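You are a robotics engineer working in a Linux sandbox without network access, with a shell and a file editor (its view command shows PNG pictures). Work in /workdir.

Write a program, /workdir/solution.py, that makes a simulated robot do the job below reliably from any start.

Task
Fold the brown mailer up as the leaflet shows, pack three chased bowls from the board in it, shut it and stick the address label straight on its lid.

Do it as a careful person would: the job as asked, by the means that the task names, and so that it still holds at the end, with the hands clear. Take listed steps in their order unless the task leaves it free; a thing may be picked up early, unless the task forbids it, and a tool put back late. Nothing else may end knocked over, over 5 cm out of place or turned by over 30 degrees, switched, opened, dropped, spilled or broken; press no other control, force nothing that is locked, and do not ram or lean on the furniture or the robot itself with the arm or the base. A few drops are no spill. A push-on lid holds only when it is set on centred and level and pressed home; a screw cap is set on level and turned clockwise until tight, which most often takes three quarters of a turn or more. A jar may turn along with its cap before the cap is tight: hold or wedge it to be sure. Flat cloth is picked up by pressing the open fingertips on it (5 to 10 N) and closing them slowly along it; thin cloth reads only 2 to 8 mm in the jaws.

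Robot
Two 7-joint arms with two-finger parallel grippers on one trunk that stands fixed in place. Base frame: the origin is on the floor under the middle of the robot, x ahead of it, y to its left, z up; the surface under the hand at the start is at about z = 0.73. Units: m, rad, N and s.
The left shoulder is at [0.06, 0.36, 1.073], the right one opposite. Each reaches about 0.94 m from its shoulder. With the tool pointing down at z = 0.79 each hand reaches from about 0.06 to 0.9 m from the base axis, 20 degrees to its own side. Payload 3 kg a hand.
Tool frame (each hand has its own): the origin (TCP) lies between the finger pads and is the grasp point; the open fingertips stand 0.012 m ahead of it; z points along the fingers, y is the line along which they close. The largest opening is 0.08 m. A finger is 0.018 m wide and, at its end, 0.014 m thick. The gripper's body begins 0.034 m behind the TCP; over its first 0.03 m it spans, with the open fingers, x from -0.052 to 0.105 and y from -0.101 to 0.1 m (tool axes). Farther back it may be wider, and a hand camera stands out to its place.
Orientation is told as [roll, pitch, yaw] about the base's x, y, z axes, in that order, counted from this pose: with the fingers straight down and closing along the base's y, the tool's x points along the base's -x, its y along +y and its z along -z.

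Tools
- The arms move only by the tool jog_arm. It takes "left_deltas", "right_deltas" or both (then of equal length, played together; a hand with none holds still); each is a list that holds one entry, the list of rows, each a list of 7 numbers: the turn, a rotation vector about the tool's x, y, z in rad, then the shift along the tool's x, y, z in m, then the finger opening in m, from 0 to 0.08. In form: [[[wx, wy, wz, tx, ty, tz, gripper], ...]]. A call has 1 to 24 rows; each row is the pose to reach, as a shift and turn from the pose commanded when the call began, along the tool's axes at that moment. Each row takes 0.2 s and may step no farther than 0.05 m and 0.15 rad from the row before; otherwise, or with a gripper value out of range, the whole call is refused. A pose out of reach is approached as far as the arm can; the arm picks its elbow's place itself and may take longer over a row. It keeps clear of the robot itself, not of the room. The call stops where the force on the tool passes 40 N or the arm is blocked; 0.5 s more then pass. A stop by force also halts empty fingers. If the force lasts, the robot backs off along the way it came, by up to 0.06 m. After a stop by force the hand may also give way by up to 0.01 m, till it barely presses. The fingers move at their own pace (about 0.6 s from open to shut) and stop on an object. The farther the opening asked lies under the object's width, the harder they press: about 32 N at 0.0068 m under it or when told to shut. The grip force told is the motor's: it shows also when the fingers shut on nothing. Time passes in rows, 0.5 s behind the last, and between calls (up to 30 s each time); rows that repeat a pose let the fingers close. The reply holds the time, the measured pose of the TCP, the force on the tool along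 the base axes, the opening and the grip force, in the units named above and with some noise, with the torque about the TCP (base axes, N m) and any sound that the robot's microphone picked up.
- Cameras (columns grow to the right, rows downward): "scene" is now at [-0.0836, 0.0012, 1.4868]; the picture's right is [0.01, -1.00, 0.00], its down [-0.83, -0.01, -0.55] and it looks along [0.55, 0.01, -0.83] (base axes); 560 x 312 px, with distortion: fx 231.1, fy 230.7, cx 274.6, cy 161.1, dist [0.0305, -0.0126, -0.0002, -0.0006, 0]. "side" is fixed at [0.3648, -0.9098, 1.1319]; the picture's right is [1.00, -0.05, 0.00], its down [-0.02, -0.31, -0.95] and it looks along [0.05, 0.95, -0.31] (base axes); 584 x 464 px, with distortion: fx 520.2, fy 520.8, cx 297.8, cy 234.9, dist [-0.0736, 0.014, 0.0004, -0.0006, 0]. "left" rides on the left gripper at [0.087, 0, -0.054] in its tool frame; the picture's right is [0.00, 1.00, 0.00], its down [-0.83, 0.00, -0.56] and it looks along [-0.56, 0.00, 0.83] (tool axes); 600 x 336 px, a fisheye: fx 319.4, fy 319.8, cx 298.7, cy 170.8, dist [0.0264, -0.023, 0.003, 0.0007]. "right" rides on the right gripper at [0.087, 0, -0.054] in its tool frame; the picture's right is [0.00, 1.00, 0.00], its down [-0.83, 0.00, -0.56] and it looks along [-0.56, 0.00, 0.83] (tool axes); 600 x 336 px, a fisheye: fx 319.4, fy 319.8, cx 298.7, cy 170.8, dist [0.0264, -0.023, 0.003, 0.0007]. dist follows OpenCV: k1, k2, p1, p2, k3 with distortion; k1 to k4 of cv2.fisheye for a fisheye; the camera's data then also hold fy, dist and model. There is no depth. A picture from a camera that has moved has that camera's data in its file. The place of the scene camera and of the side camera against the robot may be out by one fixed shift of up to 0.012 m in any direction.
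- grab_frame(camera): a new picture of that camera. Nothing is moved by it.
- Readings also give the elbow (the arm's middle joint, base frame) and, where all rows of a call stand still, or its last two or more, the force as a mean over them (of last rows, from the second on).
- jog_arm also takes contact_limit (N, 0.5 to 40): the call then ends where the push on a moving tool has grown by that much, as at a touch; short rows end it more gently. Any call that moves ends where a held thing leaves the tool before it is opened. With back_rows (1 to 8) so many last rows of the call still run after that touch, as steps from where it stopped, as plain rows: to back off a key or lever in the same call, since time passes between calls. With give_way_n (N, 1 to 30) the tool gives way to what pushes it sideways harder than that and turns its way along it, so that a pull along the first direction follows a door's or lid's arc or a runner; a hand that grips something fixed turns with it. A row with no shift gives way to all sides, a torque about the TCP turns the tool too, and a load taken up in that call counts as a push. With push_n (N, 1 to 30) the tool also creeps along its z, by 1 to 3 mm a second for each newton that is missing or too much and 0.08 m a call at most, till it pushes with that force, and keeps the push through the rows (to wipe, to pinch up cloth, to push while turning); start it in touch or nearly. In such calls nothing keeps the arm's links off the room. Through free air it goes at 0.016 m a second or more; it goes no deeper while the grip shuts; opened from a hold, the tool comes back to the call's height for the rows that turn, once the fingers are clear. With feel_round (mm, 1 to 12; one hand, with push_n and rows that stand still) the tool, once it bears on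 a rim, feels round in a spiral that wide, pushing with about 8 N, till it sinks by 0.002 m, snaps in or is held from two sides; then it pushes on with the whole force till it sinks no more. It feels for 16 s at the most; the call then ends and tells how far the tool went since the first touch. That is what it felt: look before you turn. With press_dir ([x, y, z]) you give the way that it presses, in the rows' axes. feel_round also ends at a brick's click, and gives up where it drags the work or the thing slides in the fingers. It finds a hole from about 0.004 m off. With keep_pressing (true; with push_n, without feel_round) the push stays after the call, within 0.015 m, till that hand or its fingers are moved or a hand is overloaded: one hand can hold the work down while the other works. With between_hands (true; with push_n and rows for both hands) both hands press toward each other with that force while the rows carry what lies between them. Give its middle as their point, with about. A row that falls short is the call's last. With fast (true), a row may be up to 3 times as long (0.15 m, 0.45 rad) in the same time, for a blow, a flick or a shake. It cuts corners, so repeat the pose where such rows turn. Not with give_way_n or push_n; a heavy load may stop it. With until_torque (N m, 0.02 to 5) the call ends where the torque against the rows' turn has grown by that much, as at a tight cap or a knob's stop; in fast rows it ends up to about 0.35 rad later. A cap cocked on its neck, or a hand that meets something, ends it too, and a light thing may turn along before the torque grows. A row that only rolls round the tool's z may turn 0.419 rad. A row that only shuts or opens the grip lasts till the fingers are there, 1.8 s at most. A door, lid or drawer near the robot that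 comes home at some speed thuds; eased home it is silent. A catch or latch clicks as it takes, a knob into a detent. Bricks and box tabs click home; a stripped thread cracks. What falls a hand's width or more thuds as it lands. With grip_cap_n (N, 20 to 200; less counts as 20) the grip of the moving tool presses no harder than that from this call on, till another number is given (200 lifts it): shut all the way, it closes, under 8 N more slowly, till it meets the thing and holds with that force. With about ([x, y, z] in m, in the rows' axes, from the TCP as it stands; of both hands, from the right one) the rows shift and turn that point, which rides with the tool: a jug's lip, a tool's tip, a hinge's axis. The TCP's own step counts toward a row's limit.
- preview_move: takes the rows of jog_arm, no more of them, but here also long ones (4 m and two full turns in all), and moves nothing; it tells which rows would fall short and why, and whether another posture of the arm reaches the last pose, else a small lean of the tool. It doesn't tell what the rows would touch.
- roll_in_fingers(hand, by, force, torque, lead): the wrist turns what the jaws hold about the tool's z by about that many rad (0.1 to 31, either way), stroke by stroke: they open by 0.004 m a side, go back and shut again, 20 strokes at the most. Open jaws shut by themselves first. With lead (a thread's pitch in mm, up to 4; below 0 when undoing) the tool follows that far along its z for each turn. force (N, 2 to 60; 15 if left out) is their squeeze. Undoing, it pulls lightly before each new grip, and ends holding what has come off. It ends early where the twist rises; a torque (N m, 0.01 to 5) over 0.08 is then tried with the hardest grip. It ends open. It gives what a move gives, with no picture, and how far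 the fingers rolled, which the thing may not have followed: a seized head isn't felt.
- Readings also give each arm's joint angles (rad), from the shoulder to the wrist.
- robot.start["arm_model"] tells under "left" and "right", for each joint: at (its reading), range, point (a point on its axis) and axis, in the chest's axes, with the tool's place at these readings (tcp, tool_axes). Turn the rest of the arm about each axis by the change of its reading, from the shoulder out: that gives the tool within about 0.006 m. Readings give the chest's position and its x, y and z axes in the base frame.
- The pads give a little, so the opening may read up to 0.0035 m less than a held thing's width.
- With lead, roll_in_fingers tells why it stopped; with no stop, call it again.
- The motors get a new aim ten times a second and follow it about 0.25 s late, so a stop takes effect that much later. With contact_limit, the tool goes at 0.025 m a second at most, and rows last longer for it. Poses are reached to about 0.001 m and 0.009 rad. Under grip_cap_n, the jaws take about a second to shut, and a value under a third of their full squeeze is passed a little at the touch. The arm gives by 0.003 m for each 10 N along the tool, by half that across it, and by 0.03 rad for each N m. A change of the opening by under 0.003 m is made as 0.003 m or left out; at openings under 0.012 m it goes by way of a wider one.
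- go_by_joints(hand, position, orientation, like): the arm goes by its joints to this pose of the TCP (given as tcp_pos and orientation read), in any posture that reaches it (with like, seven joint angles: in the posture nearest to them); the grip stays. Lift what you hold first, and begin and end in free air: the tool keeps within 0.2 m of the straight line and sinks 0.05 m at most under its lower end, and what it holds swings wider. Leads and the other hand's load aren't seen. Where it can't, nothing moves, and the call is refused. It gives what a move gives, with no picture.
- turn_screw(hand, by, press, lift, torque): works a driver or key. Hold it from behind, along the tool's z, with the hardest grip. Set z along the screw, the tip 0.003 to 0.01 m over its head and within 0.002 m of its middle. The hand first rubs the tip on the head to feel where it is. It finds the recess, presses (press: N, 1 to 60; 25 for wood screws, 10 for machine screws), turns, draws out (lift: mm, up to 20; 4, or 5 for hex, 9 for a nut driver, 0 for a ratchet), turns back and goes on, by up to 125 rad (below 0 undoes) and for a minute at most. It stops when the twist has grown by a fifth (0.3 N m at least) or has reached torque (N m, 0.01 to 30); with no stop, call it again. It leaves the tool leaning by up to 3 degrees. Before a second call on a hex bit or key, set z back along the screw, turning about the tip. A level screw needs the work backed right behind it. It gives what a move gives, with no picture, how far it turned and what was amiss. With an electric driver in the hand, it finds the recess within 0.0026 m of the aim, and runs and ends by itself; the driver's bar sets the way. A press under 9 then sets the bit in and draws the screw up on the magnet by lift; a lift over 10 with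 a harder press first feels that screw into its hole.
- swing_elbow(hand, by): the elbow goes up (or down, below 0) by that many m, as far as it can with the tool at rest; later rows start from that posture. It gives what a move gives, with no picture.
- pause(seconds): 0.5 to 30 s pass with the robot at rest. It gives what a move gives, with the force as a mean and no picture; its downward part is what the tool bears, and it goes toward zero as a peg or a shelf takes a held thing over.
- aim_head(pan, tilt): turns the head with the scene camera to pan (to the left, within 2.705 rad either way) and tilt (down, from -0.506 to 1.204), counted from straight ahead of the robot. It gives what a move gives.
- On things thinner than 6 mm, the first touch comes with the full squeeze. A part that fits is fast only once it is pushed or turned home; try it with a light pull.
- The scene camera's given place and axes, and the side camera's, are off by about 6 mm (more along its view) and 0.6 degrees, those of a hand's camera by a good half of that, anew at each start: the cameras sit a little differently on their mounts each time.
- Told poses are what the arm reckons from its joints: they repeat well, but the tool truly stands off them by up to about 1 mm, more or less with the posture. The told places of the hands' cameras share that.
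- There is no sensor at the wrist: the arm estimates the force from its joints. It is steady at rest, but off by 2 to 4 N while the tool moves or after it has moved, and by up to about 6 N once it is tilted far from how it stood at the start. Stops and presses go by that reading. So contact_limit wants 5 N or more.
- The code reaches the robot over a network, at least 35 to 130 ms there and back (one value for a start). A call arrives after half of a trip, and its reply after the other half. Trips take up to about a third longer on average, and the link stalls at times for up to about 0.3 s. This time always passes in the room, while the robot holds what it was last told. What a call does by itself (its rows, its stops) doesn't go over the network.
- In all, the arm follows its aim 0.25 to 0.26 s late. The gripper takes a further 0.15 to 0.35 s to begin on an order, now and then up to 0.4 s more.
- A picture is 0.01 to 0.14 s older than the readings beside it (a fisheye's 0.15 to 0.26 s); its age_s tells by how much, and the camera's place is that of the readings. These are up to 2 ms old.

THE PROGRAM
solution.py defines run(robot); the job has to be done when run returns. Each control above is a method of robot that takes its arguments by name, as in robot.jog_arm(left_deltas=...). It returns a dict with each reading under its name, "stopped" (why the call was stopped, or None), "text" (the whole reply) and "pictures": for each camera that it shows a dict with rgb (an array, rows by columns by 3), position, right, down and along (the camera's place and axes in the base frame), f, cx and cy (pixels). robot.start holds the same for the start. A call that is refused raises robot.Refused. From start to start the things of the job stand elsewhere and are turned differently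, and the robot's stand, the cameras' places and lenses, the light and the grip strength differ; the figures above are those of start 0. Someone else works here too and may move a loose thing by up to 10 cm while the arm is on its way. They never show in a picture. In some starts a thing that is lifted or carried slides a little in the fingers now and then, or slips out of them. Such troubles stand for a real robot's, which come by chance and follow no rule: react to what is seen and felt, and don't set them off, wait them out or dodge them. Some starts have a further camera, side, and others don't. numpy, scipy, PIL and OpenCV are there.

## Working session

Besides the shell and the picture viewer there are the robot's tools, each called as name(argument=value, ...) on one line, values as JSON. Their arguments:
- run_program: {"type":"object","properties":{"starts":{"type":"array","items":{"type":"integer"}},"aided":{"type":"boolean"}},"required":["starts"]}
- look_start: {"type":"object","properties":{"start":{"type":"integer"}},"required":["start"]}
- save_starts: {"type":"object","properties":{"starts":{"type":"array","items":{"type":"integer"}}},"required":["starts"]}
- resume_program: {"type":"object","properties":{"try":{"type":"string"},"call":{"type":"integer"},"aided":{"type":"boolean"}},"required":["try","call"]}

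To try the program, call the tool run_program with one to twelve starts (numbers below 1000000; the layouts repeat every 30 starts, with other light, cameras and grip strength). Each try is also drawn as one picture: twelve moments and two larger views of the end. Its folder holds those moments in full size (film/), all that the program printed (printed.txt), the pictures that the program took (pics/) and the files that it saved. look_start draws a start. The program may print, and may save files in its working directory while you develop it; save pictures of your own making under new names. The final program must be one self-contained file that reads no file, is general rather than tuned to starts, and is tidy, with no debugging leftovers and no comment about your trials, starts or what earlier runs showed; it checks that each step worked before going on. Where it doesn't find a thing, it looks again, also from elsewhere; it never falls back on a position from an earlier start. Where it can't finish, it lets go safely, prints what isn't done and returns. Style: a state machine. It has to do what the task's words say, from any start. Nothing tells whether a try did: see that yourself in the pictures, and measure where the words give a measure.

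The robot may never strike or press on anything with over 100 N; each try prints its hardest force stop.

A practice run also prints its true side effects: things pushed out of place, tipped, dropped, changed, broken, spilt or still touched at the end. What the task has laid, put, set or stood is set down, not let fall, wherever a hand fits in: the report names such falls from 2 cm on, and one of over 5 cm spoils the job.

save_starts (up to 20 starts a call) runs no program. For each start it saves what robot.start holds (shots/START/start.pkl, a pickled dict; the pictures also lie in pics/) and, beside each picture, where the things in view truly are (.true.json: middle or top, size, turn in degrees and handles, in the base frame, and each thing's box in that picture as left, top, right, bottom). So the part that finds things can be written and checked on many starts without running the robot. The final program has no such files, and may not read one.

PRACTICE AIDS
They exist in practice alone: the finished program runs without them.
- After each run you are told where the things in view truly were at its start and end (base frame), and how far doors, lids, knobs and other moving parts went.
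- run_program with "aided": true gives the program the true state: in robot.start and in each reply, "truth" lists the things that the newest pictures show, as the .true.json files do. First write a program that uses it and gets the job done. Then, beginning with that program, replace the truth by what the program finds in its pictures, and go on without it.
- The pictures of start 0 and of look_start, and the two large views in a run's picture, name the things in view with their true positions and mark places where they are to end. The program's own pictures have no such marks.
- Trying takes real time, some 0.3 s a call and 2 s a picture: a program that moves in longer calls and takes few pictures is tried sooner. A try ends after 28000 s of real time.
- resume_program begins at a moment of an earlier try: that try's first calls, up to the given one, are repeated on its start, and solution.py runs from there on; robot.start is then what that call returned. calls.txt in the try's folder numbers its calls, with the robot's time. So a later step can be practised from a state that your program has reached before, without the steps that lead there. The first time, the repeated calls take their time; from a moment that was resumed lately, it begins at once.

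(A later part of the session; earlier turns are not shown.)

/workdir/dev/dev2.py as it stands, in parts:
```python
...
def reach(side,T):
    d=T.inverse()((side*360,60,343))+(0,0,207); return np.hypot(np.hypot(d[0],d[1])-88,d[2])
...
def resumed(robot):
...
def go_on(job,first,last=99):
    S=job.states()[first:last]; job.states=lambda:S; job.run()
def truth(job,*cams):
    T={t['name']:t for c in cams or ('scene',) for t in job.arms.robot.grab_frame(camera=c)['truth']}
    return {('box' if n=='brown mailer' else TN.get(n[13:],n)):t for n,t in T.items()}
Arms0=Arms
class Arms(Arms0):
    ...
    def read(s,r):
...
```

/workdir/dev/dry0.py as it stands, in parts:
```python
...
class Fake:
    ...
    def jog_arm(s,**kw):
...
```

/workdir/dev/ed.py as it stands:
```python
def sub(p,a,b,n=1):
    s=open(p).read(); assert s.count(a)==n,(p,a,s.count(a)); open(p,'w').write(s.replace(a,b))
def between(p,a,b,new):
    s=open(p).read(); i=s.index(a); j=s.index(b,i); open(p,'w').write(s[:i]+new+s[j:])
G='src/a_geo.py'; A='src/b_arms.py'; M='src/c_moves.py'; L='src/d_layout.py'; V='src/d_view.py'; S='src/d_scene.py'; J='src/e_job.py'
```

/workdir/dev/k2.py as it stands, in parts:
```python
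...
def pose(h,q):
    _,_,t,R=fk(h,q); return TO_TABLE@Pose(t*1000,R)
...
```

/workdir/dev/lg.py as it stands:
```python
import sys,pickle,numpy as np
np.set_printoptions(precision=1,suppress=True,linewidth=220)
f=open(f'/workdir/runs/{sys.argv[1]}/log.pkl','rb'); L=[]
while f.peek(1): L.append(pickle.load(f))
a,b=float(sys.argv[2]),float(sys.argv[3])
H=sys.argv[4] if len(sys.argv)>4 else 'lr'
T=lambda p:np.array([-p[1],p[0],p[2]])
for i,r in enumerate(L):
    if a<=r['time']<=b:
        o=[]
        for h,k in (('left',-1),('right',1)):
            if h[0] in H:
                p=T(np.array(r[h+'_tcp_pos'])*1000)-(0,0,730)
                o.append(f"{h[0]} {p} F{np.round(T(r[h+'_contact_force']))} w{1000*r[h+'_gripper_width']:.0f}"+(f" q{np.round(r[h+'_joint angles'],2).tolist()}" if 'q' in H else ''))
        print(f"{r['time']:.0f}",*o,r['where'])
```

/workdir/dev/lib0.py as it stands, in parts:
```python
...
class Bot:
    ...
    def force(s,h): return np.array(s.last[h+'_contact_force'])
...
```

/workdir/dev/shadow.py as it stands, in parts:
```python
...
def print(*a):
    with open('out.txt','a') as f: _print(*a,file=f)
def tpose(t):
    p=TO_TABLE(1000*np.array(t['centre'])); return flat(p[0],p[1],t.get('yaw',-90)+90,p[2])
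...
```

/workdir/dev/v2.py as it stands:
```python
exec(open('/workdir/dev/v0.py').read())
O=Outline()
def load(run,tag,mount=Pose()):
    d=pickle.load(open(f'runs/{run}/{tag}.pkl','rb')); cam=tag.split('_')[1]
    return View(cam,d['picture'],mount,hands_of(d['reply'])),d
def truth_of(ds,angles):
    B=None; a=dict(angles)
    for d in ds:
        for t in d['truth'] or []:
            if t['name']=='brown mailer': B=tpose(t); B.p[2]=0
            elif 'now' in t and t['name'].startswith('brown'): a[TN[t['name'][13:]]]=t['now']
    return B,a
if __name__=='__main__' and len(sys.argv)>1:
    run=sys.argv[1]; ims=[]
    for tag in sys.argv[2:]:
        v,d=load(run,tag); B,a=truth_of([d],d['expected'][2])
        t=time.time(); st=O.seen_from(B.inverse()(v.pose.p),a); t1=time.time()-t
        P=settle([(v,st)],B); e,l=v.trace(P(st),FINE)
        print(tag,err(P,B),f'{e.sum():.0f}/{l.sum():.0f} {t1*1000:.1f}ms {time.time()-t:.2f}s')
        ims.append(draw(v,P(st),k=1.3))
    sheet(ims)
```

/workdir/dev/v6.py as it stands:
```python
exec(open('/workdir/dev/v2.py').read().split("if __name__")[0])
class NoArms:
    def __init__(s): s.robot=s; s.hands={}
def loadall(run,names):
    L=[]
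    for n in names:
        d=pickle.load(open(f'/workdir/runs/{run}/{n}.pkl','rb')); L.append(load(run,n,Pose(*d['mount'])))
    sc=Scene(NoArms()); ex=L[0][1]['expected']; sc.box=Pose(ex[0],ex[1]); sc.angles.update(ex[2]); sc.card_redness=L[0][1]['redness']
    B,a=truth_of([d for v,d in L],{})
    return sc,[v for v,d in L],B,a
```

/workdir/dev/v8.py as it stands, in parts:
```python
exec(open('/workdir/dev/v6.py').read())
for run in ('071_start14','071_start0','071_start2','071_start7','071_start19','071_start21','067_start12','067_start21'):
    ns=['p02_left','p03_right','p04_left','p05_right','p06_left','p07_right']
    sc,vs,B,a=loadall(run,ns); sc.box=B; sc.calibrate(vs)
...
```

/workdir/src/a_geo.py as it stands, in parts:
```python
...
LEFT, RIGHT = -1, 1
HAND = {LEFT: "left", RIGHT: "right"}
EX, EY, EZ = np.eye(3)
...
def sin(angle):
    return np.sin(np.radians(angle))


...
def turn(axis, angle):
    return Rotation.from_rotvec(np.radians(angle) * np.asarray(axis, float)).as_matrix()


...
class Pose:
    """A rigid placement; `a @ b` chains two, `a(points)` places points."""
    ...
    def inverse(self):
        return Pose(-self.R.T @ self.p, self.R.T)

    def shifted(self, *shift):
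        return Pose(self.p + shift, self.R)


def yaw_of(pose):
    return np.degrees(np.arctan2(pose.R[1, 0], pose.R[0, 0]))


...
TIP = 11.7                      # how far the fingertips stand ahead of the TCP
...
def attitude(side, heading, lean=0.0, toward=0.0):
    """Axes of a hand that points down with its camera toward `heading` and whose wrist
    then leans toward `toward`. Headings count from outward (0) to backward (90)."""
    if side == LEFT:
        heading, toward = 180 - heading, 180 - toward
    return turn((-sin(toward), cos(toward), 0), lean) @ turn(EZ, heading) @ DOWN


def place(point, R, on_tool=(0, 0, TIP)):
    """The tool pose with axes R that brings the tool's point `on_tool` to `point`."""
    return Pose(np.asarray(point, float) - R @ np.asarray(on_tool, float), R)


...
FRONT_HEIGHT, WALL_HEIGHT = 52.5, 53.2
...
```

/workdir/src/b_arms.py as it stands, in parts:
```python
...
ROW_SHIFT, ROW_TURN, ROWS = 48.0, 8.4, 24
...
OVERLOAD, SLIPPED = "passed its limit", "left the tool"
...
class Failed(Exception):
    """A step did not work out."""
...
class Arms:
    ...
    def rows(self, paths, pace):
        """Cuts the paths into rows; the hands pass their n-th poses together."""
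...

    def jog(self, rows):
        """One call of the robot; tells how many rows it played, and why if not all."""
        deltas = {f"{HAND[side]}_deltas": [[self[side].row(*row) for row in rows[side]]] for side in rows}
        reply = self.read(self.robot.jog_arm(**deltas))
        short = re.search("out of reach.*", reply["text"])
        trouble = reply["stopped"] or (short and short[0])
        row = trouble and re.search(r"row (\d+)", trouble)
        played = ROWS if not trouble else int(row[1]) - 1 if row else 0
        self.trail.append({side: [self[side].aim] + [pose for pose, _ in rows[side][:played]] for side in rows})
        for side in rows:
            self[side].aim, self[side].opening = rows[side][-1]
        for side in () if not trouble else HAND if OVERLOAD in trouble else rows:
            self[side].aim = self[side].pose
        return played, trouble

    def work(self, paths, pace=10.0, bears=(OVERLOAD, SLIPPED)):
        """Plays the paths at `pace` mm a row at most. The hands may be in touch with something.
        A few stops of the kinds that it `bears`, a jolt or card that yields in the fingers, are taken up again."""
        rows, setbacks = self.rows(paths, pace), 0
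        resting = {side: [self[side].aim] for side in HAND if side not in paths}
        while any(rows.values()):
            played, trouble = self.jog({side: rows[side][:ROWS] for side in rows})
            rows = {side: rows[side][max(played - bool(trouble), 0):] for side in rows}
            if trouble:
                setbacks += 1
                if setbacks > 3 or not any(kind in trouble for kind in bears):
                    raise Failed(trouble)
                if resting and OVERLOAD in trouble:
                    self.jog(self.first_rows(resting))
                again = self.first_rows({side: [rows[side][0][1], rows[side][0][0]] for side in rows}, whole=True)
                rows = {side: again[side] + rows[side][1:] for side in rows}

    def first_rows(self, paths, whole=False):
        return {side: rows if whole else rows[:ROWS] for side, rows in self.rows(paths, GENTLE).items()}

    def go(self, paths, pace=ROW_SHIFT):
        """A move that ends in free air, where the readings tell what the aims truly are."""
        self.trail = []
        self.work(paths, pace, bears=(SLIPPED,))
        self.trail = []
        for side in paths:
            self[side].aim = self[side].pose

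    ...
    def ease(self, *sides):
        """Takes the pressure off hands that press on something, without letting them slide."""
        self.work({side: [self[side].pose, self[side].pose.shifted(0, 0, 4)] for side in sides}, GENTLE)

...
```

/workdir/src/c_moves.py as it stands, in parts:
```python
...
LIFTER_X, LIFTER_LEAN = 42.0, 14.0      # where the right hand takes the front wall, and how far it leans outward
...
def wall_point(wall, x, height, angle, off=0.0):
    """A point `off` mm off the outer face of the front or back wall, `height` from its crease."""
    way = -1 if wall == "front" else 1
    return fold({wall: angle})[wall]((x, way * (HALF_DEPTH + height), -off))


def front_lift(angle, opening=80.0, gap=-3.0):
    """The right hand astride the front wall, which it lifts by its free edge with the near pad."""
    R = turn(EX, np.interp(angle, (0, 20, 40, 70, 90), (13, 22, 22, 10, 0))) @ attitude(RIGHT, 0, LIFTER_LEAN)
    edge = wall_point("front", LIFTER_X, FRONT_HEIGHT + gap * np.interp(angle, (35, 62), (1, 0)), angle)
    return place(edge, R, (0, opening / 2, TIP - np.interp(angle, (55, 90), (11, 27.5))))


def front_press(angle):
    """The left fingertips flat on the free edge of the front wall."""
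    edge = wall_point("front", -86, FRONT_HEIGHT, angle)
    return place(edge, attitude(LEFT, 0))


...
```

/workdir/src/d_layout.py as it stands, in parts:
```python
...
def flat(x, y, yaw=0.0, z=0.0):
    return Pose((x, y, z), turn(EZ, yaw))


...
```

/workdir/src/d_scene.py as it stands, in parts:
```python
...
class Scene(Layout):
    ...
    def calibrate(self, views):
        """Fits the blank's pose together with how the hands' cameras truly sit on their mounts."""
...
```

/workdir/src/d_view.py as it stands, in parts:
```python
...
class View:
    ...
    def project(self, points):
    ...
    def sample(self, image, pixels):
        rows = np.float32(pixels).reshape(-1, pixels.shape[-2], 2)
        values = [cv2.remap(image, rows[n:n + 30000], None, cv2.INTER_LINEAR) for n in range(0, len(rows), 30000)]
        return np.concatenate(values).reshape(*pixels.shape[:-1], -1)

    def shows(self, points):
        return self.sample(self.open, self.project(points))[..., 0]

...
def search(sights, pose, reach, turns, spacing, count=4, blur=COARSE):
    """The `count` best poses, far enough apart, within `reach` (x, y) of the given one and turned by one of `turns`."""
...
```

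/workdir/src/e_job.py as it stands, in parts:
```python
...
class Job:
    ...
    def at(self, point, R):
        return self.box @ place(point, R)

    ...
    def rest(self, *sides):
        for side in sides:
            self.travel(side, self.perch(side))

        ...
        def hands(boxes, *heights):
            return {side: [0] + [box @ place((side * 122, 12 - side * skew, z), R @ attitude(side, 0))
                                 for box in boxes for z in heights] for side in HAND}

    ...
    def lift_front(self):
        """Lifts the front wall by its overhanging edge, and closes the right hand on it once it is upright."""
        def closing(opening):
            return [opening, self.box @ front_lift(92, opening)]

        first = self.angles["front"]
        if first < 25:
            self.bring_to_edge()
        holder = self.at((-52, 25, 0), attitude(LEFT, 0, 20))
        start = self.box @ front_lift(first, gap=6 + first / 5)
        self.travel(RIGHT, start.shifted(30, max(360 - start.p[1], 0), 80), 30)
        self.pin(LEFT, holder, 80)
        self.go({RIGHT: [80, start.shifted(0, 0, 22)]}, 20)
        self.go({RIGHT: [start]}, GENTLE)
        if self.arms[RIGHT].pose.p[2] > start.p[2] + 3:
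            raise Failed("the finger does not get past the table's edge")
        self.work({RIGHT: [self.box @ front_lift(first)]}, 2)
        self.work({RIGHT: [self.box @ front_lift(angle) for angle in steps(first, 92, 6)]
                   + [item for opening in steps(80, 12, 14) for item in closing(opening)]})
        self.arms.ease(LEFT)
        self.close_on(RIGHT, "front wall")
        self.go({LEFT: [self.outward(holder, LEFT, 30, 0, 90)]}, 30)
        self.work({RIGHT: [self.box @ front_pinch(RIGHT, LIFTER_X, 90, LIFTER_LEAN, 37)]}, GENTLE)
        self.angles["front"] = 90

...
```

```bash
cd /workdir && python3 dev/lg.py 074_start14 42 56; python3 dev/lg.py 074_start14 72 100;  python3 dev/lg.py 074_start14 152 172; python3 dev/lg.py 074_start0 62 84
```

```text
43 l [-235.5  501.2   25.5] F[0. 0. 0.] w0 r [  6.7 490.7  26. ] F[ 1. -0.  0.] w0 slide:11<bring_to_edge:9
45 l [-235.1  501.7   15.3] F[-1. -3. 12.] w0 r [  7.8 489.9  15.2] F[ 1. -3. 12.] w0 slide:12<bring_to_edge:9
48 l [-163.1  420.2   15.6] F[ 1. -1. -1.] w0 r [ 79.3 417.9  15.7] F[ 1. -0.  1.] w0 slide:13<bring_to_edge:9
51 l [-114.9  352.2   15.4] F[-7.  5. 12.] w0 r [129.2 364.5  15.4] F[-0.  4. 12.] w0 slide:13<bring_to_edge:9
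52 l [-115.5  352.4   18.6] F[-0. -1. -0.] w0 r [128.6 364.2  18.9] F[ 0. -1. -0.] w0 slide:14<bring_to_edge:9
53 l [-113.9  349.4   71.4] F[ 1. -1. -1.] w0 r [130.2 361.8  71.6] F[ 0. -1. -0.] w0 slide:16<bring_to_edge:9
55 l [-113.9  349.5   71.1] F[ 1. -0.  0.] w0 r [160.5 334.9 247.1] F[-1.  0. -0.] w0 rest:2<look:3
73 l [-49.2 377.3  27.6] F[ 1.  1. -1.] w80 r [ 78.8 360.2  89.6] F[-1. -1.  0.] w0 pin:3<lift_front:11
75 l [-48.3 377.1  17.4] F[-0. -3. 20.] w80 r [ 78.8 360.   89.7] F[-1. -1.  0.] w0 pin:4<lift_front:11
76 l [-48.3 377.1  17.5] F[ 0. -2. 15.] w80 r [ 78.8 360.1  89.6] F[-1. -1.  0.] w0 bear_down:1<pin:5
77 l [-48.4 377.1  17.5] F[ 1. -1. 15.] w80 r [ 47.8 272.   32.2] F[0. 0. 0.] w80 lift_front:12<succeeds:2
80 l [-48.4 377.1  17.5] F[ 0. -1. 14.] w80 r [ 47.7 273.3   9.7] F[-0. -1.  1.] w80 lift_front:13<succeeds:2
81 l [-48.5 377.5  17.5] F[ 0. -0. 15.] w80 r [ 48.9 279.3   9.6] F[ 2. -4. -1.] w80 lift_front:16<succeeds:2
84 l [-48.7 378.9  17.9] F[ 2.  0. -0.] w80 r [ 48.4 303.1  53.4] F[-0. -1.  0.] w80 lift_front:17<succeeds:2
85 l [-48.4 379.3  17.4] F[ 2.  1. 13.] w80 r [ 48.4 302.5  53.6] F[-0. -1.  0.] w80 lift_front:17<succeeds:2
88 l [-48.4 379.3  17.4] F[ 2.  1. 13.] w80 r [ 44.3 297.4  39.4] F[-2.  1.  0.] w12 lift_front:17<succeeds:2
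90 l [-48.3 380.2  20.9] F[ 2.  1. -1.] w80 r [ 44.3 297.7  39.2] F[-2.  1.  0.] w12 lift_front:19<succeeds:2
91 l [-48.2 380.2  20.9] F[ 2.  0. -1.] w80 r [ 44.3 297.7  39.2] F[-2.  1.  0.] w0 close_on:1<lift_front:20
92 l [-48.2 380.2  20.9] F[ 2.  1. -1.] w80 r [ 44.3 297.7  39.2] F[-2.  1.  0.] w0 succeeds:2<withdraw:10
94 l [-48.4 380.   17.5] F[ 1.  3. 13.] w80 r [ 44.3 297.6  39.3] F[-2.  1.  0.] w0 succeeds:2<withdraw:10
97 l [-48.4 380.   17.4] F[ 1.  3. 13.] w80 r [ 48.  301.6  54.4] F[-2. -1. -0.] w0 succeeds:2<withdraw:10
98 l [-48.6 378.7  17.7] F[2. 1. 1.] w80 r [ 47.9 301.8  54.4] F[-2. -1. -0.] w0 succeeds:2<withdraw:10
152 l [-55.3 380.1  17.5] F[ 1. -1. 16.] w80 r [ 73.6 360.4 103.5] F[-2. -1.  0.] w0 bear_down:1<pin:5
154 l [-55.3 380.2  17.5] F[ 1. -1. 16.] w80 r [ 43.9 275.   45.2] F[-1.  0.  1.] w80 lift_front:12<succeeds:2
156 l [-55.3 380.2  17.5] F[ 1. -1. 16.] w80 r [ 44.  275.3  22.9] F[-1. -1.  0.] w80 lift_front:13<succeeds:2
158 l [-55.5 380.5  17.5] F[ 0. -0. 14.] w80 r [ 43.4 284.6  21.8] F[-1. -6.  0.] w80 lift_front:16<succeeds:2
161 l [-56.4 382.4  18.7] F[1. 2. 4.] w80 r [ 40.1 330.1  41.2] F[ 1. -2. -1.] w66 lift_front:17<succeeds:2
163 l [-56.3 382.2  17.5] F[-1.  2. 19.] w80 r [ 39.5 330.1  41.7] F[-1. -4. -0.] w66 lift_front:17<succeeds:2
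165 l [-56.5 381.9  17.8] F[2. 1. 3.] w80 r [ 38.9 311.1  39.2] F[-0. -1.  1.] w14 lift_front:17<succeeds:2
166 l [-56.5 381.8  17.5] F[ 0.  1. 18.] w80 r [ 38.8 310.8  39.1] F[-1. -1. -0.] w14 lift_front:17<succeeds:2
167 l [-57.  381.9  17.7] F[-0. -1. 13.] w80 r [ 38.3 303.9  40.9] F[ 2.  0. 10.] w16 lift_front:17<succeeds:2
169 l [-57.  381.9  17.4] F[-3.  0. 19.] w80 r [ 38.3 303.7  40.8] F[0. 1. 8.] w15 lift_front:17<succeeds:2
170 l [-56.9 381.7  17.7] F[1. 1. 2.] w80 r [ 39.6 304.   37.4] F[1. 1. 6.] w14 lift_front:17<succeeds:2
172 l [-56.7 381.6  18.1] F[1. 0. 3.] w80 r [ 38.5 303.4  38.1] F[-1.  0.  0.] w13 succeeds:2<withdraw:10
62 l [-118.   328.4   15.5] F[-2.  0.  1.] w0 r [124.7 334.7  15.1] F[0. 1. 0.] w10 slide:13<bring_to_edge:9
66 l [-122.3  326.3   15. ] F[-3.  7. 12.] w0 r [122.4 318.6  14.8] F[ 2.  6. 12.] w0 slide:13<bring_to_edge:9
67 l [-122.7  326.5   18.1] F[-1. -0. -1.] w0 r [123.5 318.3  18.4] F[-1.  1. -1.] w0 slide:14<bring_to_edge:9
68 l [-122.8  323.    70.7] F[-3.  2.  0.] w0 r [122.6 315.6  71.1] F[ 0.  1. -0.] w0 slide:16<bring_to_edge:9
70 l [-122.4  322.5   70.8] F[-1.  1.  0.] w0 r [160.6 334.3 247.4] F[ 1.  1. -0.] w0 rest:2<look:3
72 l [-160.2  335.   246.6] F[-0.  0.  0.] w0 r [160.1 334.8 247. ] F[-1.  1. -0.] w0 rest:2<look:3
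73 l [-160.   335.   246.6] F[-0.  0.  1.] w0 r [160.4 334.8 247. ] F[-1.  1. -1.] w0 look:4<slide:17
76 l [-121.8  327.2   26.2] F[-1.  0.  0.] w0 r [121.1 326.5  25.5] F[-1.  1. -0.] w0 slide:11<bring_to_edge:9
78 l [-121.5  328.9   14.9] F[-3. -2. 16.] w0 r [122.4 327.2  14.9] F[ 2. -1. 13.] w0 slide:12<bring_to_edge:9
79 l [-121.2  332.    15.6] F[-1.  1. -0.] w4 r [122.5 330.9  15.4] F[-0.  1.  0.] w0 slide:13<bring_to_edge:9
82 l [-122.   322.    14.9] F[-3.  4. 13.] w0 r [121.6 322.7  14.8] F[ 2.  6. 13.] w0 slide:13<bring_to_edge:9
84 l [-122.   322.    18.3] F[-2. -1. -1.] w0 r [121.5 322.4  18.3] F[0. 1. 0.] w0 slide:14<bring_to_edge:9
```

```bash
cd /workdir && tail -22 runs/072_start7/solution.py | cut -c1-260; cat runs/072_start7/printed.txt runs/072_start7/out.txt 2>/dev/null | cut -c1-140 | head -30; grep -h "passed its limit" runs/0[4-7]*/out.txt runs/0[4-7]*/printed.txt 2>/dev/null | sed -e 's/.*(\(left\|right\) hand).*limit at \([0-9]*\) N.*t=[0-9]* */\1 \2 /' | cut -c1-60 | sort | uniq -c | sort -rn | head -20
```

```text
    Job(robot).run()
def run(robot):
    if 'arm_model' not in robot.start: robot.start['arm_model']=pickle.load(open('/workdir/shots/7/start.pkl','rb'))['arm_model']
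    job=Job(robot); A=job.arms; A.read=lambda r:Arms0.read(A,r)
    def truth():
        job.scene.box=B0[0]; job.rest(LEFT,RIGHT)
        B=tpose([t for t in robot.grab_frame(camera='scene')['truth']+robot.grab_frame(camera='left')['truth'] if t['name']=='brown mailer'][0]); B.p[2]=0; B0[0]=B; return B
    B0=[flat(2,455,8)]
    def test(name,sides,x,lean,op=0,z=0,rot=-4,y=15,amp=6):
        B=truth(); g=B@Pose((0,y,0),turn(EZ,rot))
        P=lambda dy,h:{s:[op,g@place((s*x,dy,z+h),attitude(s,0,lean))] for s in sides}
        job.go(P(0,90)); job.go(P(0,12)); out=[]
        for k,(dy,pace) in enumerate([(0,3),(amp,1),(0,1),(-amp,1),(0,1),(amp,2),(-amp,2),(0,2)]):
            n,t=A.jog(A.rows(P(dy,0),pace))
            out.append((f"!{t[t.find('(')+1]}{n+1}:"+re.search(r'at (\d+)',t)[1] if t else '')+'('+' '.join(f'{A[s].force[2]:.0f}'+(f'w{A[s].width:.0f}' if abs(A[s].width-op)>1.5 else '') for s in sides)+')')
        A.ease(*sides); job.go(P(0,60)); print(name,f'{B.p[0]:.0f},{B.p[1]:.0f},{yaw_of(B):.0f}',*out)
    both=(LEFT,RIGHT)
    test('base',both,76,6); test('left',(LEFT,),76,6); test('right',(RIGHT,),76,6)
    test('flat90',both,90,0); test('flat82',both,82,0); test('lean90',both,90,6); test('side130',both,130,0,y=0)
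    test('open20',both,76,6,op=20); test('light',both,76,6,z=2.5); test('rot0',both,76,6,rot=0); test('rot-25',both,76,6,rot=-25)
    test('lean15',both,76,15,z=1.5); test('lid',both,70,10,y=170,z=1)
    test('base',both,76,6)
base 2,453,9 (10 12) !l4:40(2 0) (11 11) (12 13) (15 12) !l3:78(3 -1) !l5:40(5 -0) (15 8)
left 1,455,8 (14) (14) (11) (12) (14) (14) (12) (12)
right 1,454,9 (10) (10) (7) (8) (8) (9) (8) (10)
flat90 0,454,8 (10 11) (12 8) (11 7) (11 6) (12 10) (12 10) (11 9) !r3:56(3 0)
flat82 1,454,8 (11 10) !l6:40(1 0) !r7:40(2 -0) !l10:51(2 2) !l5:40(2 1) (14 8) (11 5) (11 8)
lean90 2,452,8 (11 9) (14 7) (10 8) (10 8) (12 12) (10 10) (11 9) (11 12)
side130 3,451,9 (10 8) (11 8) (9 6) (9 7) (10 8) (11 9) (8 7) (10 9)
open20 3,451,9 (11 10) !l3:47(2 4) !l1:40(2 0) !l6:40(1 1) (12 10) !l3:51(5 -1) !r6:40(3 0) (14 10)
light 3,454,9 (7 5) !l6:40(3w10 -0) (6 4) !l6:43(3 1) !r5:40(2 -1) (8 4) (8 5) (9 6)
rot0 3,454,8 (14 7) (15 10) (12 8) !r6:56(3 -1) (13 12) (13 11) !l5:49(6 0) (12 6)
rot-25 3,454,7 !r5:40(4 1) !r7:51(3 -0) !l7:40(3 -0) !r10:52(4 3) !r3:40(3 0) (14 11) (11 11) !r3:49(3 2)
lean15 1,451,7 (14 11) !r5:40(1 5) (12 8) !l2:51(2 -0) (13 7) !r3:103(4 8) !l3:40(7 0) (11 8)
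lid 1,452,7 (11 10) (11 9) (9 7) (9 6) (10 8) (11 8) (9 7) (11 9)
base 2,452,7 (15 10) !l3:57(2 2) (14 11) !l5:69(2 -0) (16 8) (16 11) !r4:40(2 -0) !r3:40(0 0)
     13 left 40 slide:13<bring_to_edge:9
      8 Trouble: stopped in row 6 (left hand): the force on the tool
      7 left 40 lift_front:17<succeeds:2
      5 right 40 slide:13<bring_to_edge:9
      5 right 40 lift_front:10
      4 Trouble: stopped in row 5 (left hand): the force on the tool
      3 right 40 
      3    !! stopped in row 5 (left hand): the force on the tool pa
      2 right 51 slide:13<bring_to_edge:9
      2 right 40 slide:10<bring_to_edge:7
      2 left 54 slide:11<bring_to_edge:7
      2 left 44 crease_back:15<succeeds:2
      2 left 43 slide:13<bring_to_edge:9
      2 left 40 slide:11<bring_to_edge:7
      2 Trouble: stopped in row 4 (left hand): the force on the tool
      2 Trouble: stopped in row 3 (right hand): the force on the too
      2 Trouble: stopped in row 3 (left hand): the force on the tool
      2 <run_path>.Failed: a move was stopped: stopped in row 19 (ri
      1 right 91 slide:13<bring_to_edge:9
      1 right 60 slide:13<bring_to_edge:9
```

```bash
cd /workdir && cat > dev/x6.py <<'E'
def run(robot):
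    job=resumed(robot); A=job.arms; A.read=lambda r:Arms0.read(A,r)
    def tr():
        job.rest(LEFT,RIGHT); B=tpose(truth(job,'scene','left')['box']); B.p[2]=0; job.scene.box=B; return B
    def drag(name,P,sides,moves):
        job.go(P(Pose(),90)); job.go(P(Pose(),12)); out=[]
        for k,(m,pace) in enumerate([(Pose(),3)]+moves):
            n,t=A.jog({s:r[:24] for s,r in A.rows(P(m,0),pace).items()})
            out.append((f"!{t[t.find('(')+1]}{n+1}:"+re.search(r'at (\d+)',t+' at 0')[1] if t else '')+'('+' '.join(f'{A[s].force[2]:.0f}' for s in sides)+')')
        A.ease(*sides); job.go(P(m,60)); B=job.scene.box; C=tr(); print(name,f'{B.p[0]:.0f},{B.p[1]:.0f},{yaw_of(B):.0f}->{C.p[0]:.0f},{C.p[1]:.0f},{yaw_of(C):.0f}',*out,'j6',[round(A[s].joints[5],2) for s in sides])
    small=[(Pose((0,dy,0)),p) for dy,p in [(12,1),(0,1),(12,2),(0,2),(24,4),(0,4),(24,8),(0,8)]]
    def two(name,x,lean,y=15,z=0,g=None):
        g=g or job.scene.box
        drag(name,lambda m,h:{s:[0,g@m@place((s*x,y,z+h),attitude(s,0,lean))] for s in HAND},(LEFT,RIGHT),small)
    def one(name,y,moves,z=-2,heading=-90,side=RIGHT,x=0):
        g=job.scene.box
        drag(name,lambda m,h:{side:[80,g@m@place((x,y,z+h),attitude(side,heading))]},(side,),moves)
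    B=tr()
    two('base near',76,6); two('122 near',122,0); two('143 near',143,0)
    one('one base near',0,small); one('one lid near',170,small)
    one('one lid away',170,[(flat(0,150),15)])
    two('mat near',76,6,z=-3,g=flat(0,330))
    two('base far',76,6); two('122 far',122,0); one('one base far',0,small)
    one('one lid turn',170,[(flat(0,0,25),8),(flat(0,0,-25),8),(flat(0,-100,20),15)])
E
dev/res 074_start14 58 x6.py
```

```text
try 074_start14 call 31 t 58.4 look:4<slide:17
```

resume_program(try="074_start14", call=31, aided=true)

```text
start 14: the program crashed; ended at 208 s after 104 calls; force stops 10, the hardest at 84 N; side effects: none; picture: runs/077_start14/film.png
truly, at the start (base frame, m): brown mailer middle [0.484, 0.115, 0.731], turned -95.0 degrees; chased bowl middle [0.509, 0.415, 0.751], turned -83.0 degrees; brown mailer inside top [0.488, 0.115, 0.733], turned -95.0 degrees; chased bowl middle [0.603, 0.427, 0.751], turned -83.0 degrees; chased bowl middle [0.415, 0.404, 0.751], turned -83.0 degrees; address label middle [0.33, -0.315, 0.805], turned -116.0 degrees; board middle [0.509, 0.415, 0.735], turned -83.0 degrees; brown mailer right lid wing middle [0.644, -0.011, 0.731], turned to 0.0 degrees (shut 90.0, open 0.0); brown mailer right back ear middle [0.556, -0.018, 0.731], turned to 0.0 degrees (shut 90.0, open 0.0); brown mailer left inner wall middle [0.501, 0.304, 0.731], turned to 0.0 degrees (shut 90.0, open 0.0); brown mailer lid middle [0.652, 0.1, 0.731], turned to -0.0 degrees (shut 90.0, open 0.0); brown mailer left wall top middle [0.498, 0.275, 0.731], turned to 0.0 degrees (shut 90.0, open 0.0); brown mailer tuck flap middle [0.732, 0.092, 0.731], turned to -0.0 degrees (shut 90.0, open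 0.0); brown mailer back wall middle [0.569, 0.107, 0.731], turned to -0.0 degrees (shut 90.0, open 0.0); leaflet middle [0.864, 0.124, 0.863], turned -86.0 degrees; brown mailer right outer wall middle [0.471, -0.014, 0.731], turned to -0.0 degrees (shut 90.0, open 0.0)
truly, at the end (base frame, m): brown mailer middle [0.407, 0.0, 0.732], turned -91.0 degrees; chased bowl middle [0.509, 0.415, 0.751], turned -83.0 degrees; brown mailer inside top [0.411, 0.0, 0.733], turned -91.0 degrees; chased bowl middle [0.603, 0.427, 0.751], turned -83.0 degrees; chased bowl middle [0.415, 0.404, 0.751], turned -83.0 degrees; address label middle [0.33, -0.315, 0.805], turned -116.0 degrees; brown mailer left front ear middle [0.324, 0.126, 0.732], turned to 0.0 degrees (shut 90.0, open 0.0); brown mailer right front ear middle [0.321, -0.125, 0.732], turned to 0.3 degrees (shut 90.0, open 0.0); brown mailer front wall middle [0.321, 0.001, 0.732], turned to 0.2 degrees (shut 90.0, open 0.0); brown mailer right outer wall middle [0.405, -0.13, 0.732], turned to 0.0 degrees (shut 90.0, open 0.0); brown mailer left outer wall middle [0.408, 0.13, 0.732], turned to 0.0 degrees (shut 90.0, open 0.0); brown mailer left wall top middle [0.408, 0.16, 0.732], turned to 0.2 degrees (shut 90.0, open 0.0); brown mailer right wall top middle [0.405, -0.16, 0.732], turned to 0.3 degrees (shut 90.0, open 0.0); brown mailer left inner wall middle [0.408, 0.189, 0.732], turned to -0.0 degrees (shut 90.0, open 0.0); brown mailer right inner wall middle [0.405, -0.189, 0.732], turned to -0.0 degrees (shut 90.0, open 0.0); brown mailer right back ear middle [0.49, -0.127, 0.732], turned to 0.4 degrees (shut 90.0, open 0.0)
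truly, parts that move: brown mailer right lid wing turns from 90 (shut) to 0 (open) degrees: 0 at the start, 0 to 0.1 on the way, 0.1 at the end; brown mailer right back ear turns from 90 (shut) to 0 (open) degrees: 0 at the start, 0 to 0.4 on the way, 0.4 at the end; brown mailer left inner wall turns from 90 (shut) to 0 (open) degrees: 0 at the start, 0 to 0 on the way, -0 at the end; brown mailer lid turns from 90 (shut) to 0 (open) degrees: -0 at the start, -0 to -0 on the way, 0 at the end; brown mailer left wall top turns from 90 (shut) to 0 (open) degrees: 0 at the start, 0 to 0.2 on the way, 0.2 at the end; brown mailer tuck flap turns from 90 (shut) to 0 (open) degrees: -0 at the start, -0 to 0.1 on the way, 0.1 at the end; brown mailer back wall turns from 90 (shut) to 0 (open) degrees: -0 at the start, -0.1 to -0 on the way, -0.1 at the end; brown mailer right outer wall turns from 90 (shut) to 0 (open) degrees: -0 at the start, -0 to 0.5 on the way, 0 at the end
Traceback (most recent call last):
  File "solution.py", line 1904, in run
    two('mat near',76,6,z=-3,g=flat(0,330))
    ~~~^^^^^^^^^^^^^^^^^^^^^^^^^^^^^^^^^^^^
  File "solution.py", line 1896, in two
    drag(name,lambda m,h:{s:[0,g@m@place((s*x,y,z+h),attitude(s,0,lean))] for s in HAND},(LEFT,RIGHT),small)
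    ~~~~^^^^^^^^^^^^^^^^^^^^^^^^^^^^^^^^^^^^^^^^^^^^^^^^^^^^^^^^^^^^^^^^^^^^^^^^^^^^^^^^^^^^^^^^^^^^^^^^^^^^
  File "solution.py", line 1888, in drag
    job.go(P(Pose(),90)); job.go(P(Pose(),12)); out=[]
                          ~~~~~~^^^^^^^^^^^^^^
  File "solution.py", line 378, in go
    self.work(paths, pace, bears=(SLIPPED,))
    ~~~~~~~~~^^^^^^^^^^^^^^^^^^^^^^^^^^^^^^^
  File "solution.py", line 366, in work
    raise Failed(trouble)
<run_path>.Failed: stopped in row 2 (left hand): the arm was blocked (arm near the other arm); the commanded pose is now the measured one
```

```bash
cd /workdir; dev/o $(ls runs | tail -1) 420
```

```text
base near 6,352,-1->7,355,0 (12 16) !l6:62(1 0) (12 11) (14 14) !r4:84(0 2) !l4:44(-0 12) (11 13) !r3:40(1 2) !l2:40(0 -1) j6 [np.float64(0.81), np.float64(0.81)]
122 near 7,355,0->6,357,0 (9 12) (10 13) (9 10) (9 12) (7 10) (9 12) (7 10) (10 11) (8 10) j6 [np.float64(0.81), np.float64(0.81)]
143 near 6,357,0->6,358,0 (7 12) (9 12) (8 10) (10 11) (7 10) (9 12) (7 10) (11 12) (8 8) j6 [np.float64(0.81), np.float64(0.81)]
one base near 6,358,0->5,361,0 (17) !r9:40(2) (14) (16) !r5:40(2) (16) (14) !r3:40(-0) (13) j6 [np.float64(0.81)]
one lid near 5,361,0->3,366,0 (12) (10) (9) (11) (10) (10) (9) (12) (10) j6 [np.float64(0.81)]
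one lid away 3,366,0->0,407,-1 (13) !r5:40(1) j6 [np.float64(0.81)]
```

```bash
cd /workdir && cat > dev/x6.py <<'E'
def run(robot):
    job=resumed(robot); A=job.arms; A.read=lambda r:Arms0.read(A,r)
    def tr():
        job.rest(LEFT,RIGHT); B=tpose(truth(job,'scene','left')['box']); B.p[2]=0; job.scene.box=B; return B
    def one(name,y,goals,z=-2,heading=-90,x=0,op=80,pace=5):
        B=job.scene.box; rel=place((x,y,z),attitude(RIGHT,heading)); h=A[RIGHT]
        job.go({RIGHT:[op,(B@rel).shifted(0,0,90),(B@rel).shifted(0,0,12)]}); A.jog(A.rows({RIGHT:[B@rel]},3)); out=[]
        for G in goals:
            for _ in range(14):
                n,t=A.jog({RIGHT:A.rows({RIGHT:[op,G@rel]},pace)[RIGHT][:24]})
                if t:
                    C=h.pose@rel.inverse(); out.append(f"!{C.p[1]:.0f}:"+re.search(r'at (\d+)',t+' at 0')[1])
                    A.jog(A.rows({RIGHT:[op,flat(*C.p[:2],yaw_of(C))@rel]},2))
                elif np.linalg.norm(h.aim.p-(G@rel).p)<0.1: break
            out.append(f'|{G.p[1]:.0f},{yaw_of(G):.0f}({h.force[2]:.0f})')
        A.ease(RIGHT); job.go({RIGHT:[h.aim.shifted(0,0,60)]}); C=tr(); print(name,f'{B.p[0]:.0f},{B.p[1]:.0f},{yaw_of(B):.0f}->{C.p[0]:.0f},{C.p[1]:.0f},{yaw_of(C):.0f}',*out)
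    B=tr()
    one('base',0,[flat(0,500),flat(0,352)])
    one('lid',170,[flat(0,500),flat(0,352)])
    one('base yaw',0,[flat(0,500),flat(0,500,15),flat(0,360,15),flat(0,500,15)])
    one('lid yaw',170,[flat(0,360,15),flat(0,500,15)])
E
dev/res 074_start14 58 x6.py
cat > /tmp/t.py <<'E'
exec(open('/workdir/dev/v6.py').read())
ims=[]
for run,ns in (('074_start14',['p02_left','p03_right','p04_left','p05_right','p06_left','p07_right']),('074_start19',['p02_left','p03_right','p04_left','p05_right','p06_left','p07_right'])):
    sc,vs,B,a=loadall(run,ns); sc.box=B; sc.calibrate(vs)
    g=np.stack(np.meshgrid(np.arange(-400,400.),np.arange(900,200,-1.),0),-1)[:,:,0]
    acc=0;w=0
    for v in vs:
        s=v.shows(g)[...,None]; acc=acc+s*v.sample(np.float32(v.picture['rgb']),v.project(g)); w=w+s
    im=np.uint8(acc/(w+1e-3)).copy()
    for y in range(300,900,100): cv2.line(im,(0,900-y),(20,900-y),(255,255,0)); cv2.putText(im,str(y),(22,905-y),0,0.4,(255,255,0))
    for x in range(-300,400,100): cv2.line(im,(x+400,0),(x+400,20),(255,255,0)); cv2.putText(im,str(x),(x+390,35),0,0.4,(255,255,0))
    ims.append(im)
cv2.imwrite('v/s.png',np.hstack(ims)[...,::-1])
E
python3 /tmp/t.py
```

```text
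try 074_start14 call 31 t 58.4 look:4<slide:17
```

resume_program(try="074_start14", call=31, aided=true)

```text
start 14: the program ran to its end; ended at 180 s after 65 calls; force stops 4, the hardest at 40 N; side effects: none; picture: runs/078_start14/film.png
truly, at the start (base frame, m): brown mailer middle [0.484, 0.115, 0.731], turned -95.0 degrees; chased bowl middle [0.509, 0.415, 0.751], turned -83.0 degrees; brown mailer inside top [0.488, 0.115, 0.733], turned -95.0 degrees; chased bowl middle [0.603, 0.427, 0.751], turned -83.0 degrees; chased bowl middle [0.415, 0.404, 0.751], turned -83.0 degrees; address label middle [0.33, -0.315, 0.805], turned -116.0 degrees; board middle [0.509, 0.415, 0.735], turned -83.0 degrees; brown mailer right lid wing middle [0.644, -0.011, 0.731], turned to 0.0 degrees (shut 90.0, open 0.0); brown mailer right back ear middle [0.556, -0.018, 0.731], turned to 0.0 degrees (shut 90.0, open 0.0); brown mailer left inner wall middle [0.501, 0.304, 0.731], turned to 0.0 degrees (shut 90.0, open 0.0); brown mailer lid middle [0.652, 0.1, 0.731], turned to -0.0 degrees (shut 90.0, open 0.0); brown mailer left wall top middle [0.498, 0.275, 0.731], turned to 0.0 degrees (shut 90.0, open 0.0); brown mailer tuck flap middle [0.732, 0.092, 0.731], turned to -0.0 degrees (shut 90.0, open 0.0); brown mailer back wall middle [0.569, 0.107, 0.731], turned to -0.0 degrees (shut 90.0, open 0.0); leaflet middle [0.864, 0.124, 0.863], turned -86.0 degrees; brown mailer right outer wall middle [0.471, -0.014, 0.731], turned to -0.0 degrees (shut 90.0, open 0.0)
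truly, at the end (base frame, m): brown mailer middle [0.499, 0.025, 0.732], turned -82.0 degrees; chased bowl middle [0.509, 0.415, 0.751], turned -83.0 degrees; brown mailer inside top [0.503, 0.025, 0.733], turned -82.0 degrees; chased bowl middle [0.603, 0.427, 0.751], turned -83.0 degrees; chased bowl middle [0.415, 0.404, 0.751], turned -83.0 degrees; address label middle [0.33, -0.315, 0.805], turned -116.0 degrees; brown mailer left front ear middle [0.397, 0.137, 0.732], turned to 0.0 degrees (shut 90.0, open 0.0); brown mailer right front ear middle [0.434, -0.112, 0.732], turned to 0.0 degrees (shut 90.0, open 0.0); brown mailer left wall top middle [0.475, 0.183, 0.732], turned to 0.1 degrees (shut 90.0, open 0.0); brown mailer left inner wall middle [0.471, 0.212, 0.732], turned to 0.0 degrees (shut 90.0, open 0.0); brown mailer left outer wall middle [0.48, 0.153, 0.732], turned to 0.0 degrees (shut 90.0, open 0.0); label feeder middle [0.369, -0.334, 0.767], turned -116.0 degrees; brown mailer right wall top middle [0.523, -0.133, 0.732], turned to 0.3 degrees (shut 90.0, open 0.0); brown mailer right outer wall middle [0.518, -0.104, 0.732], turned to 0.0 degrees (shut 90.0, open 0.0); brown mailer right inner wall middle [0.527, -0.162, 0.732], turned to -0.0 degrees (shut 90.0, open 0.0); brown mailer front wall middle [0.415, 0.012, 0.732], turned to 0.0 degrees (shut 90.0, open 0.0)
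truly, parts that move: brown mailer right lid wing turns from 90 (shut) to 0 (open) degrees: 0 at the start, 0 to 0.2 on the way, 0.2 at the end; brown mailer right back ear turns from 90 (shut) to 0 (open) degrees: 0 at the start, 0 to 0.1 on the way, 0.1 at the end; brown mailer left inner wall turns from 90 (shut) to 0 (open) degrees: 0 at the start, 0 to 0 on the way, 0 at the end; brown mailer lid turns from 90 (shut) to 0 (open) degrees: -0 at the start, -0 to -0 on the way, 0 at the end; brown mailer left wall top turns from 90 (shut) to 0 (open) degrees: 0 at the start, 0 to 0.1 on the way, 0.1 at the end; brown mailer tuck flap turns from 90 (shut) to 0 (open) degrees: -0 at the start, -0 to 0.1 on the way, 0.1 at the end; brown mailer back wall turns from 90 (shut) to 0 (open) degrees: -0 at the start, -0 to -0 on the way, -0 at the end; brown mailer right outer wall turns from 90 (shut) to 0 (open) degrees: -0 at the start, -0 to -0 on the way, 0 at the end
```

```bash
cd /workdir; dev/o $(ls runs | tail -1) 420
```

```text
base 6,352,-1->-1,351,0 !381:40 |500,0(15) |352,0(14)
lid -1,351,0->-7,357,-1 |500,0(11) |352,0(11)
base yaw -7,357,-1->-14,480,1 !500:40 |500,0(13) |500,15(13) |360,15(17) !374:40 !395:40 |500,15(15)
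lid yaw -14,480,1->-25,499,8 |360,15(9) |500,15(10)
```

View /workdir/v/s.png

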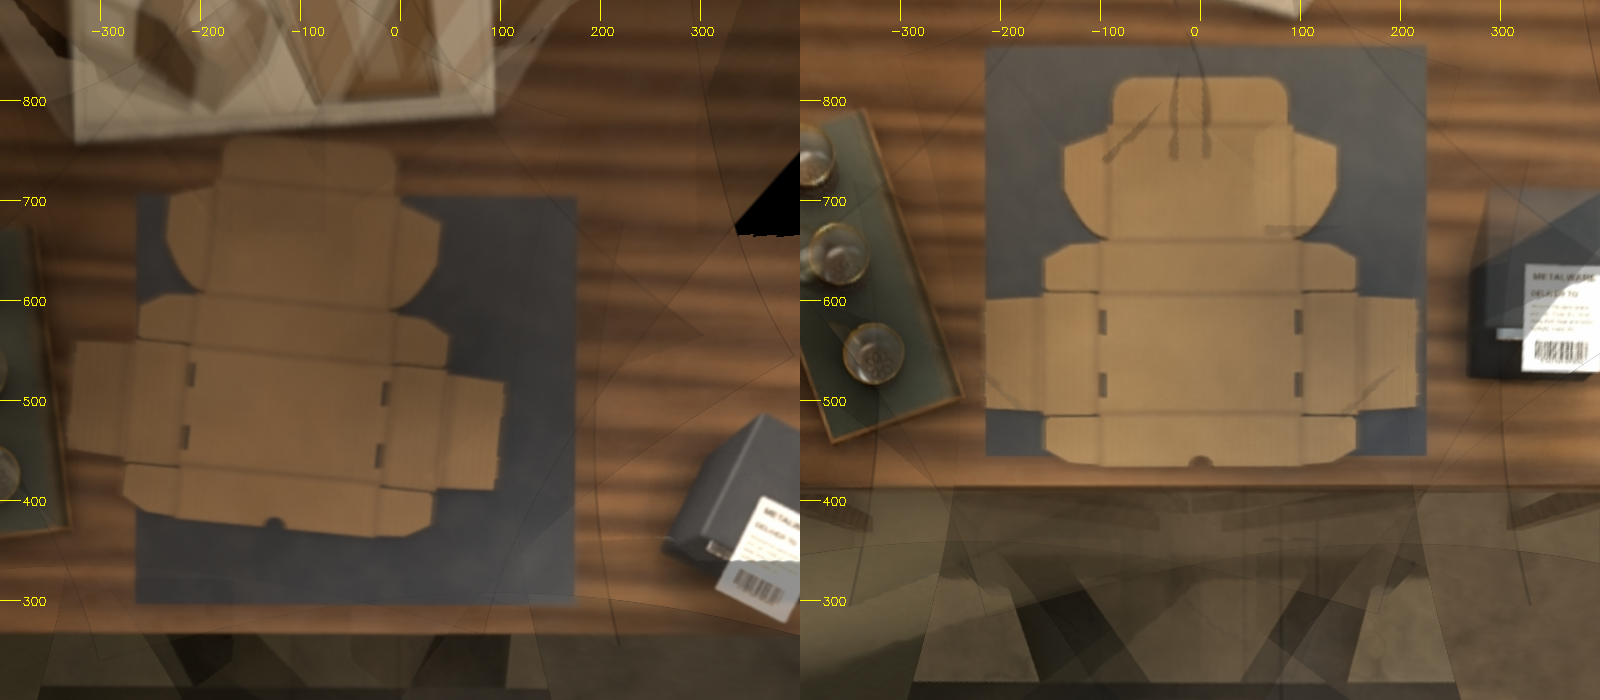

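```bash
cd /workdir && python3 - <<'E'
exec(open('dev/ed.py').read())
between(A,'    def jog(self, rows):','    def first_rows','''    def jog(self, rows):
        """One call of the robot; tells how many rows it played, and why if not all."""
        deltas = {f"{HAND[side]}_deltas": [[self[side].row(*row) for row in rows[side]]] for side in rows}
        reply = self.read(self.robot.jog_arm(**deltas))
        short = re.search("out of reach.*", reply["text"])
        trouble = reply["stopped"] or (short and short[0])
        row = trouble and re.search(r"row (\\d+)", trouble)
        played = ROWS if not trouble else int(row[1]) - 1 if row else 0
        self.trail.append({side: [self[side].aim] + [pose for pose, _ in rows[side][:played]] for side in rows})
        for side in rows:
            self[side].aim, self[side].opening = rows[side][-1]
        for side in HAND if reply["stopped"] else rows if trouble else ():
            self[side].aim = self[side].pose
        return played, trouble

    def work(self, paths, pace=10.0, bears=(OVERLOAD, SLIPPED)):
        """Plays the paths at `pace` mm a row at most. The hands may be in touch with something.
        A few stops of the kinds that it `bears`, a jolt or card that yields to open fingers, are taken up again."""
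        rows, setbacks = self.rows(paths, pace), 0
        resting = {side: [self[side].aim] for side in HAND if side not in paths}
        gripping = [hand for hand in self.hands.values() if not hand.opening and hand.width > 1]
        while any(rows.values()):
            played, trouble = self.jog({side: rows[side][:ROWS] for side in rows})
            rows = {side: rows[side][max(played - bool(trouble), 0):] for side in rows}
            if any(not hand.opening and (hand.width < 1 or SLIPPED in str(trouble)) for hand in gripping):
                self.trail = []
                raise Failed("what was held has slipped out of the fingers")
            if trouble:
                setbacks += 1
                if setbacks > 3 or not any(kind in trouble for kind in bears):
                    raise Failed(trouble)
                if resting:
                    self.jog(self.first_rows(resting))
                again = self.first_rows({side: [rows[side][0][1], rows[side][0][0]] for side in rows}, whole=True)
                rows = {side: again[side] + rows[side][1:] for side in rows}

''')
between(M,'def front_lift(','def front_press','''def front_lift(angle, opening=80.0, gap=-3.0):
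    """The right hand astride the front wall, which it lifts by its free edge with the near pad.
    The base comes up a little with it."""
    R = turn(EX, np.interp(angle, (0, 20, 40, 70, 90), (13, 22, 22, 10, 0))) @ attitude(RIGHT, 0, LIFTER_LEAN)
    edge = wall_point("front", LIFTER_X, FRONT_HEIGHT + gap * np.interp(angle, (35, 62), (1, 0)), angle)
    edge[2] += np.interp(angle, (0, 20, 70, 90), (0, 9, 9, 6))
    return place(edge, R, (0, opening / 2, TIP - np.interp(angle, (55, 90), (11, 27.5))))


''')
sub(J,"holder = self.at((-52, 25, 0), attitude(LEFT, 0, 20))","holder = self.box @ place((-52, 68, 1), turn(EX, -3.5) @ attitude(LEFT, 0, 20), (0, 42, TIP))")
E
cat > dev/x6.py <<'E'
def run(robot):
    job=resumed(robot); A=job.arms; rd=A.read; A.read=lambda r:Arms0.read(A,r)
    def tr():
        job.rest(LEFT,RIGHT); B=tpose(truth(job,'scene','left')['box']); B.p[2]=0; job.scene.box=B; return B
    def two(name,x,y,lean,n=8,z=-1,pace=20):
        B=job.scene.box; rel={s:place((s*x,y,z+9*sin(lean)),attitude(s,0,lean)) for s in HAND}
        job.go({s:[0,(B@rel[s]).shifted(0,0,90),(B@rel[s]).shifted(0,0,12)] for s in HAND}); A.jog(A.rows({s:[B@rel[s]] for s in HAND},3)); out=[]
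        for G in [flat(0,440,6*(k%3-1)) if k%2==0 else flat(0,352) for k in range(n)]:
            for _ in range(14):
                n,t=A.jog({s:r[:24] for s,r in A.rows({s:[0,G@rel[s]] for s in HAND},pace).items()})
                if t:
                    C=A[RIGHT].pose@rel[RIGHT].inverse(); out.append(f"!{C.p[1]:.0f}:"+re.search(r'at (\d+)',t+' at 0')[1])
                    A.jog(A.rows({s:[0,flat(*C.p[:2],yaw_of(C))@rel[s]] for s in HAND},2))
                elif np.linalg.norm(A[RIGHT].aim.p-(G@rel[RIGHT]).p)<0.1: break
            out.append(f'({A[LEFT].force[2]:.0f} {A[RIGHT].force[2]:.0f})')
        A.ease(LEFT,RIGHT); job.go({s:[A[s].aim.shifted(0,0,60)] for s in HAND}); C=tr(); print(name,f'{B.p[0]:.0f},{B.p[1]:.0f},{yaw_of(B):.0f}->{C.p[0]:.0f},{C.p[1]:.0f},{yaw_of(C):.0f}',*out)
    B=tr()
    two('lid',82,170,10,14); two('143',143,0,0,14); two('122',122,12,0,14); two('back',85,86,12,14)
    A.read=rd
    go_on(job,1,3)
E
python3 -c "
exec(open('/workdir/src/a_geo.py').read())
T=place((-52, 68, 1), turn(EX, -3.5) @ attitude(LEFT, 0, 20), (0, 42, TIP)); print(T([(x,y,TIP) for x in(-9,9) for y in (-54,-40,40,54)]).round(1))"
dev/res 074_start14 58 x6.py
```

```text
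[[-43.5 -27.6   9.9]
 [-43.5 -13.7   9.1]
 [-43.5  66.2   4.2]
 [-43.5  80.2   3.3]
 [-60.5 -28.    3.8]
 [-60.5 -14.    2.9]
 [-60.5  65.8  -2. ]
 [-60.5  79.8  -2.8]]
try 074_start14 call 31 t 58.4 look:4<slide:17
```

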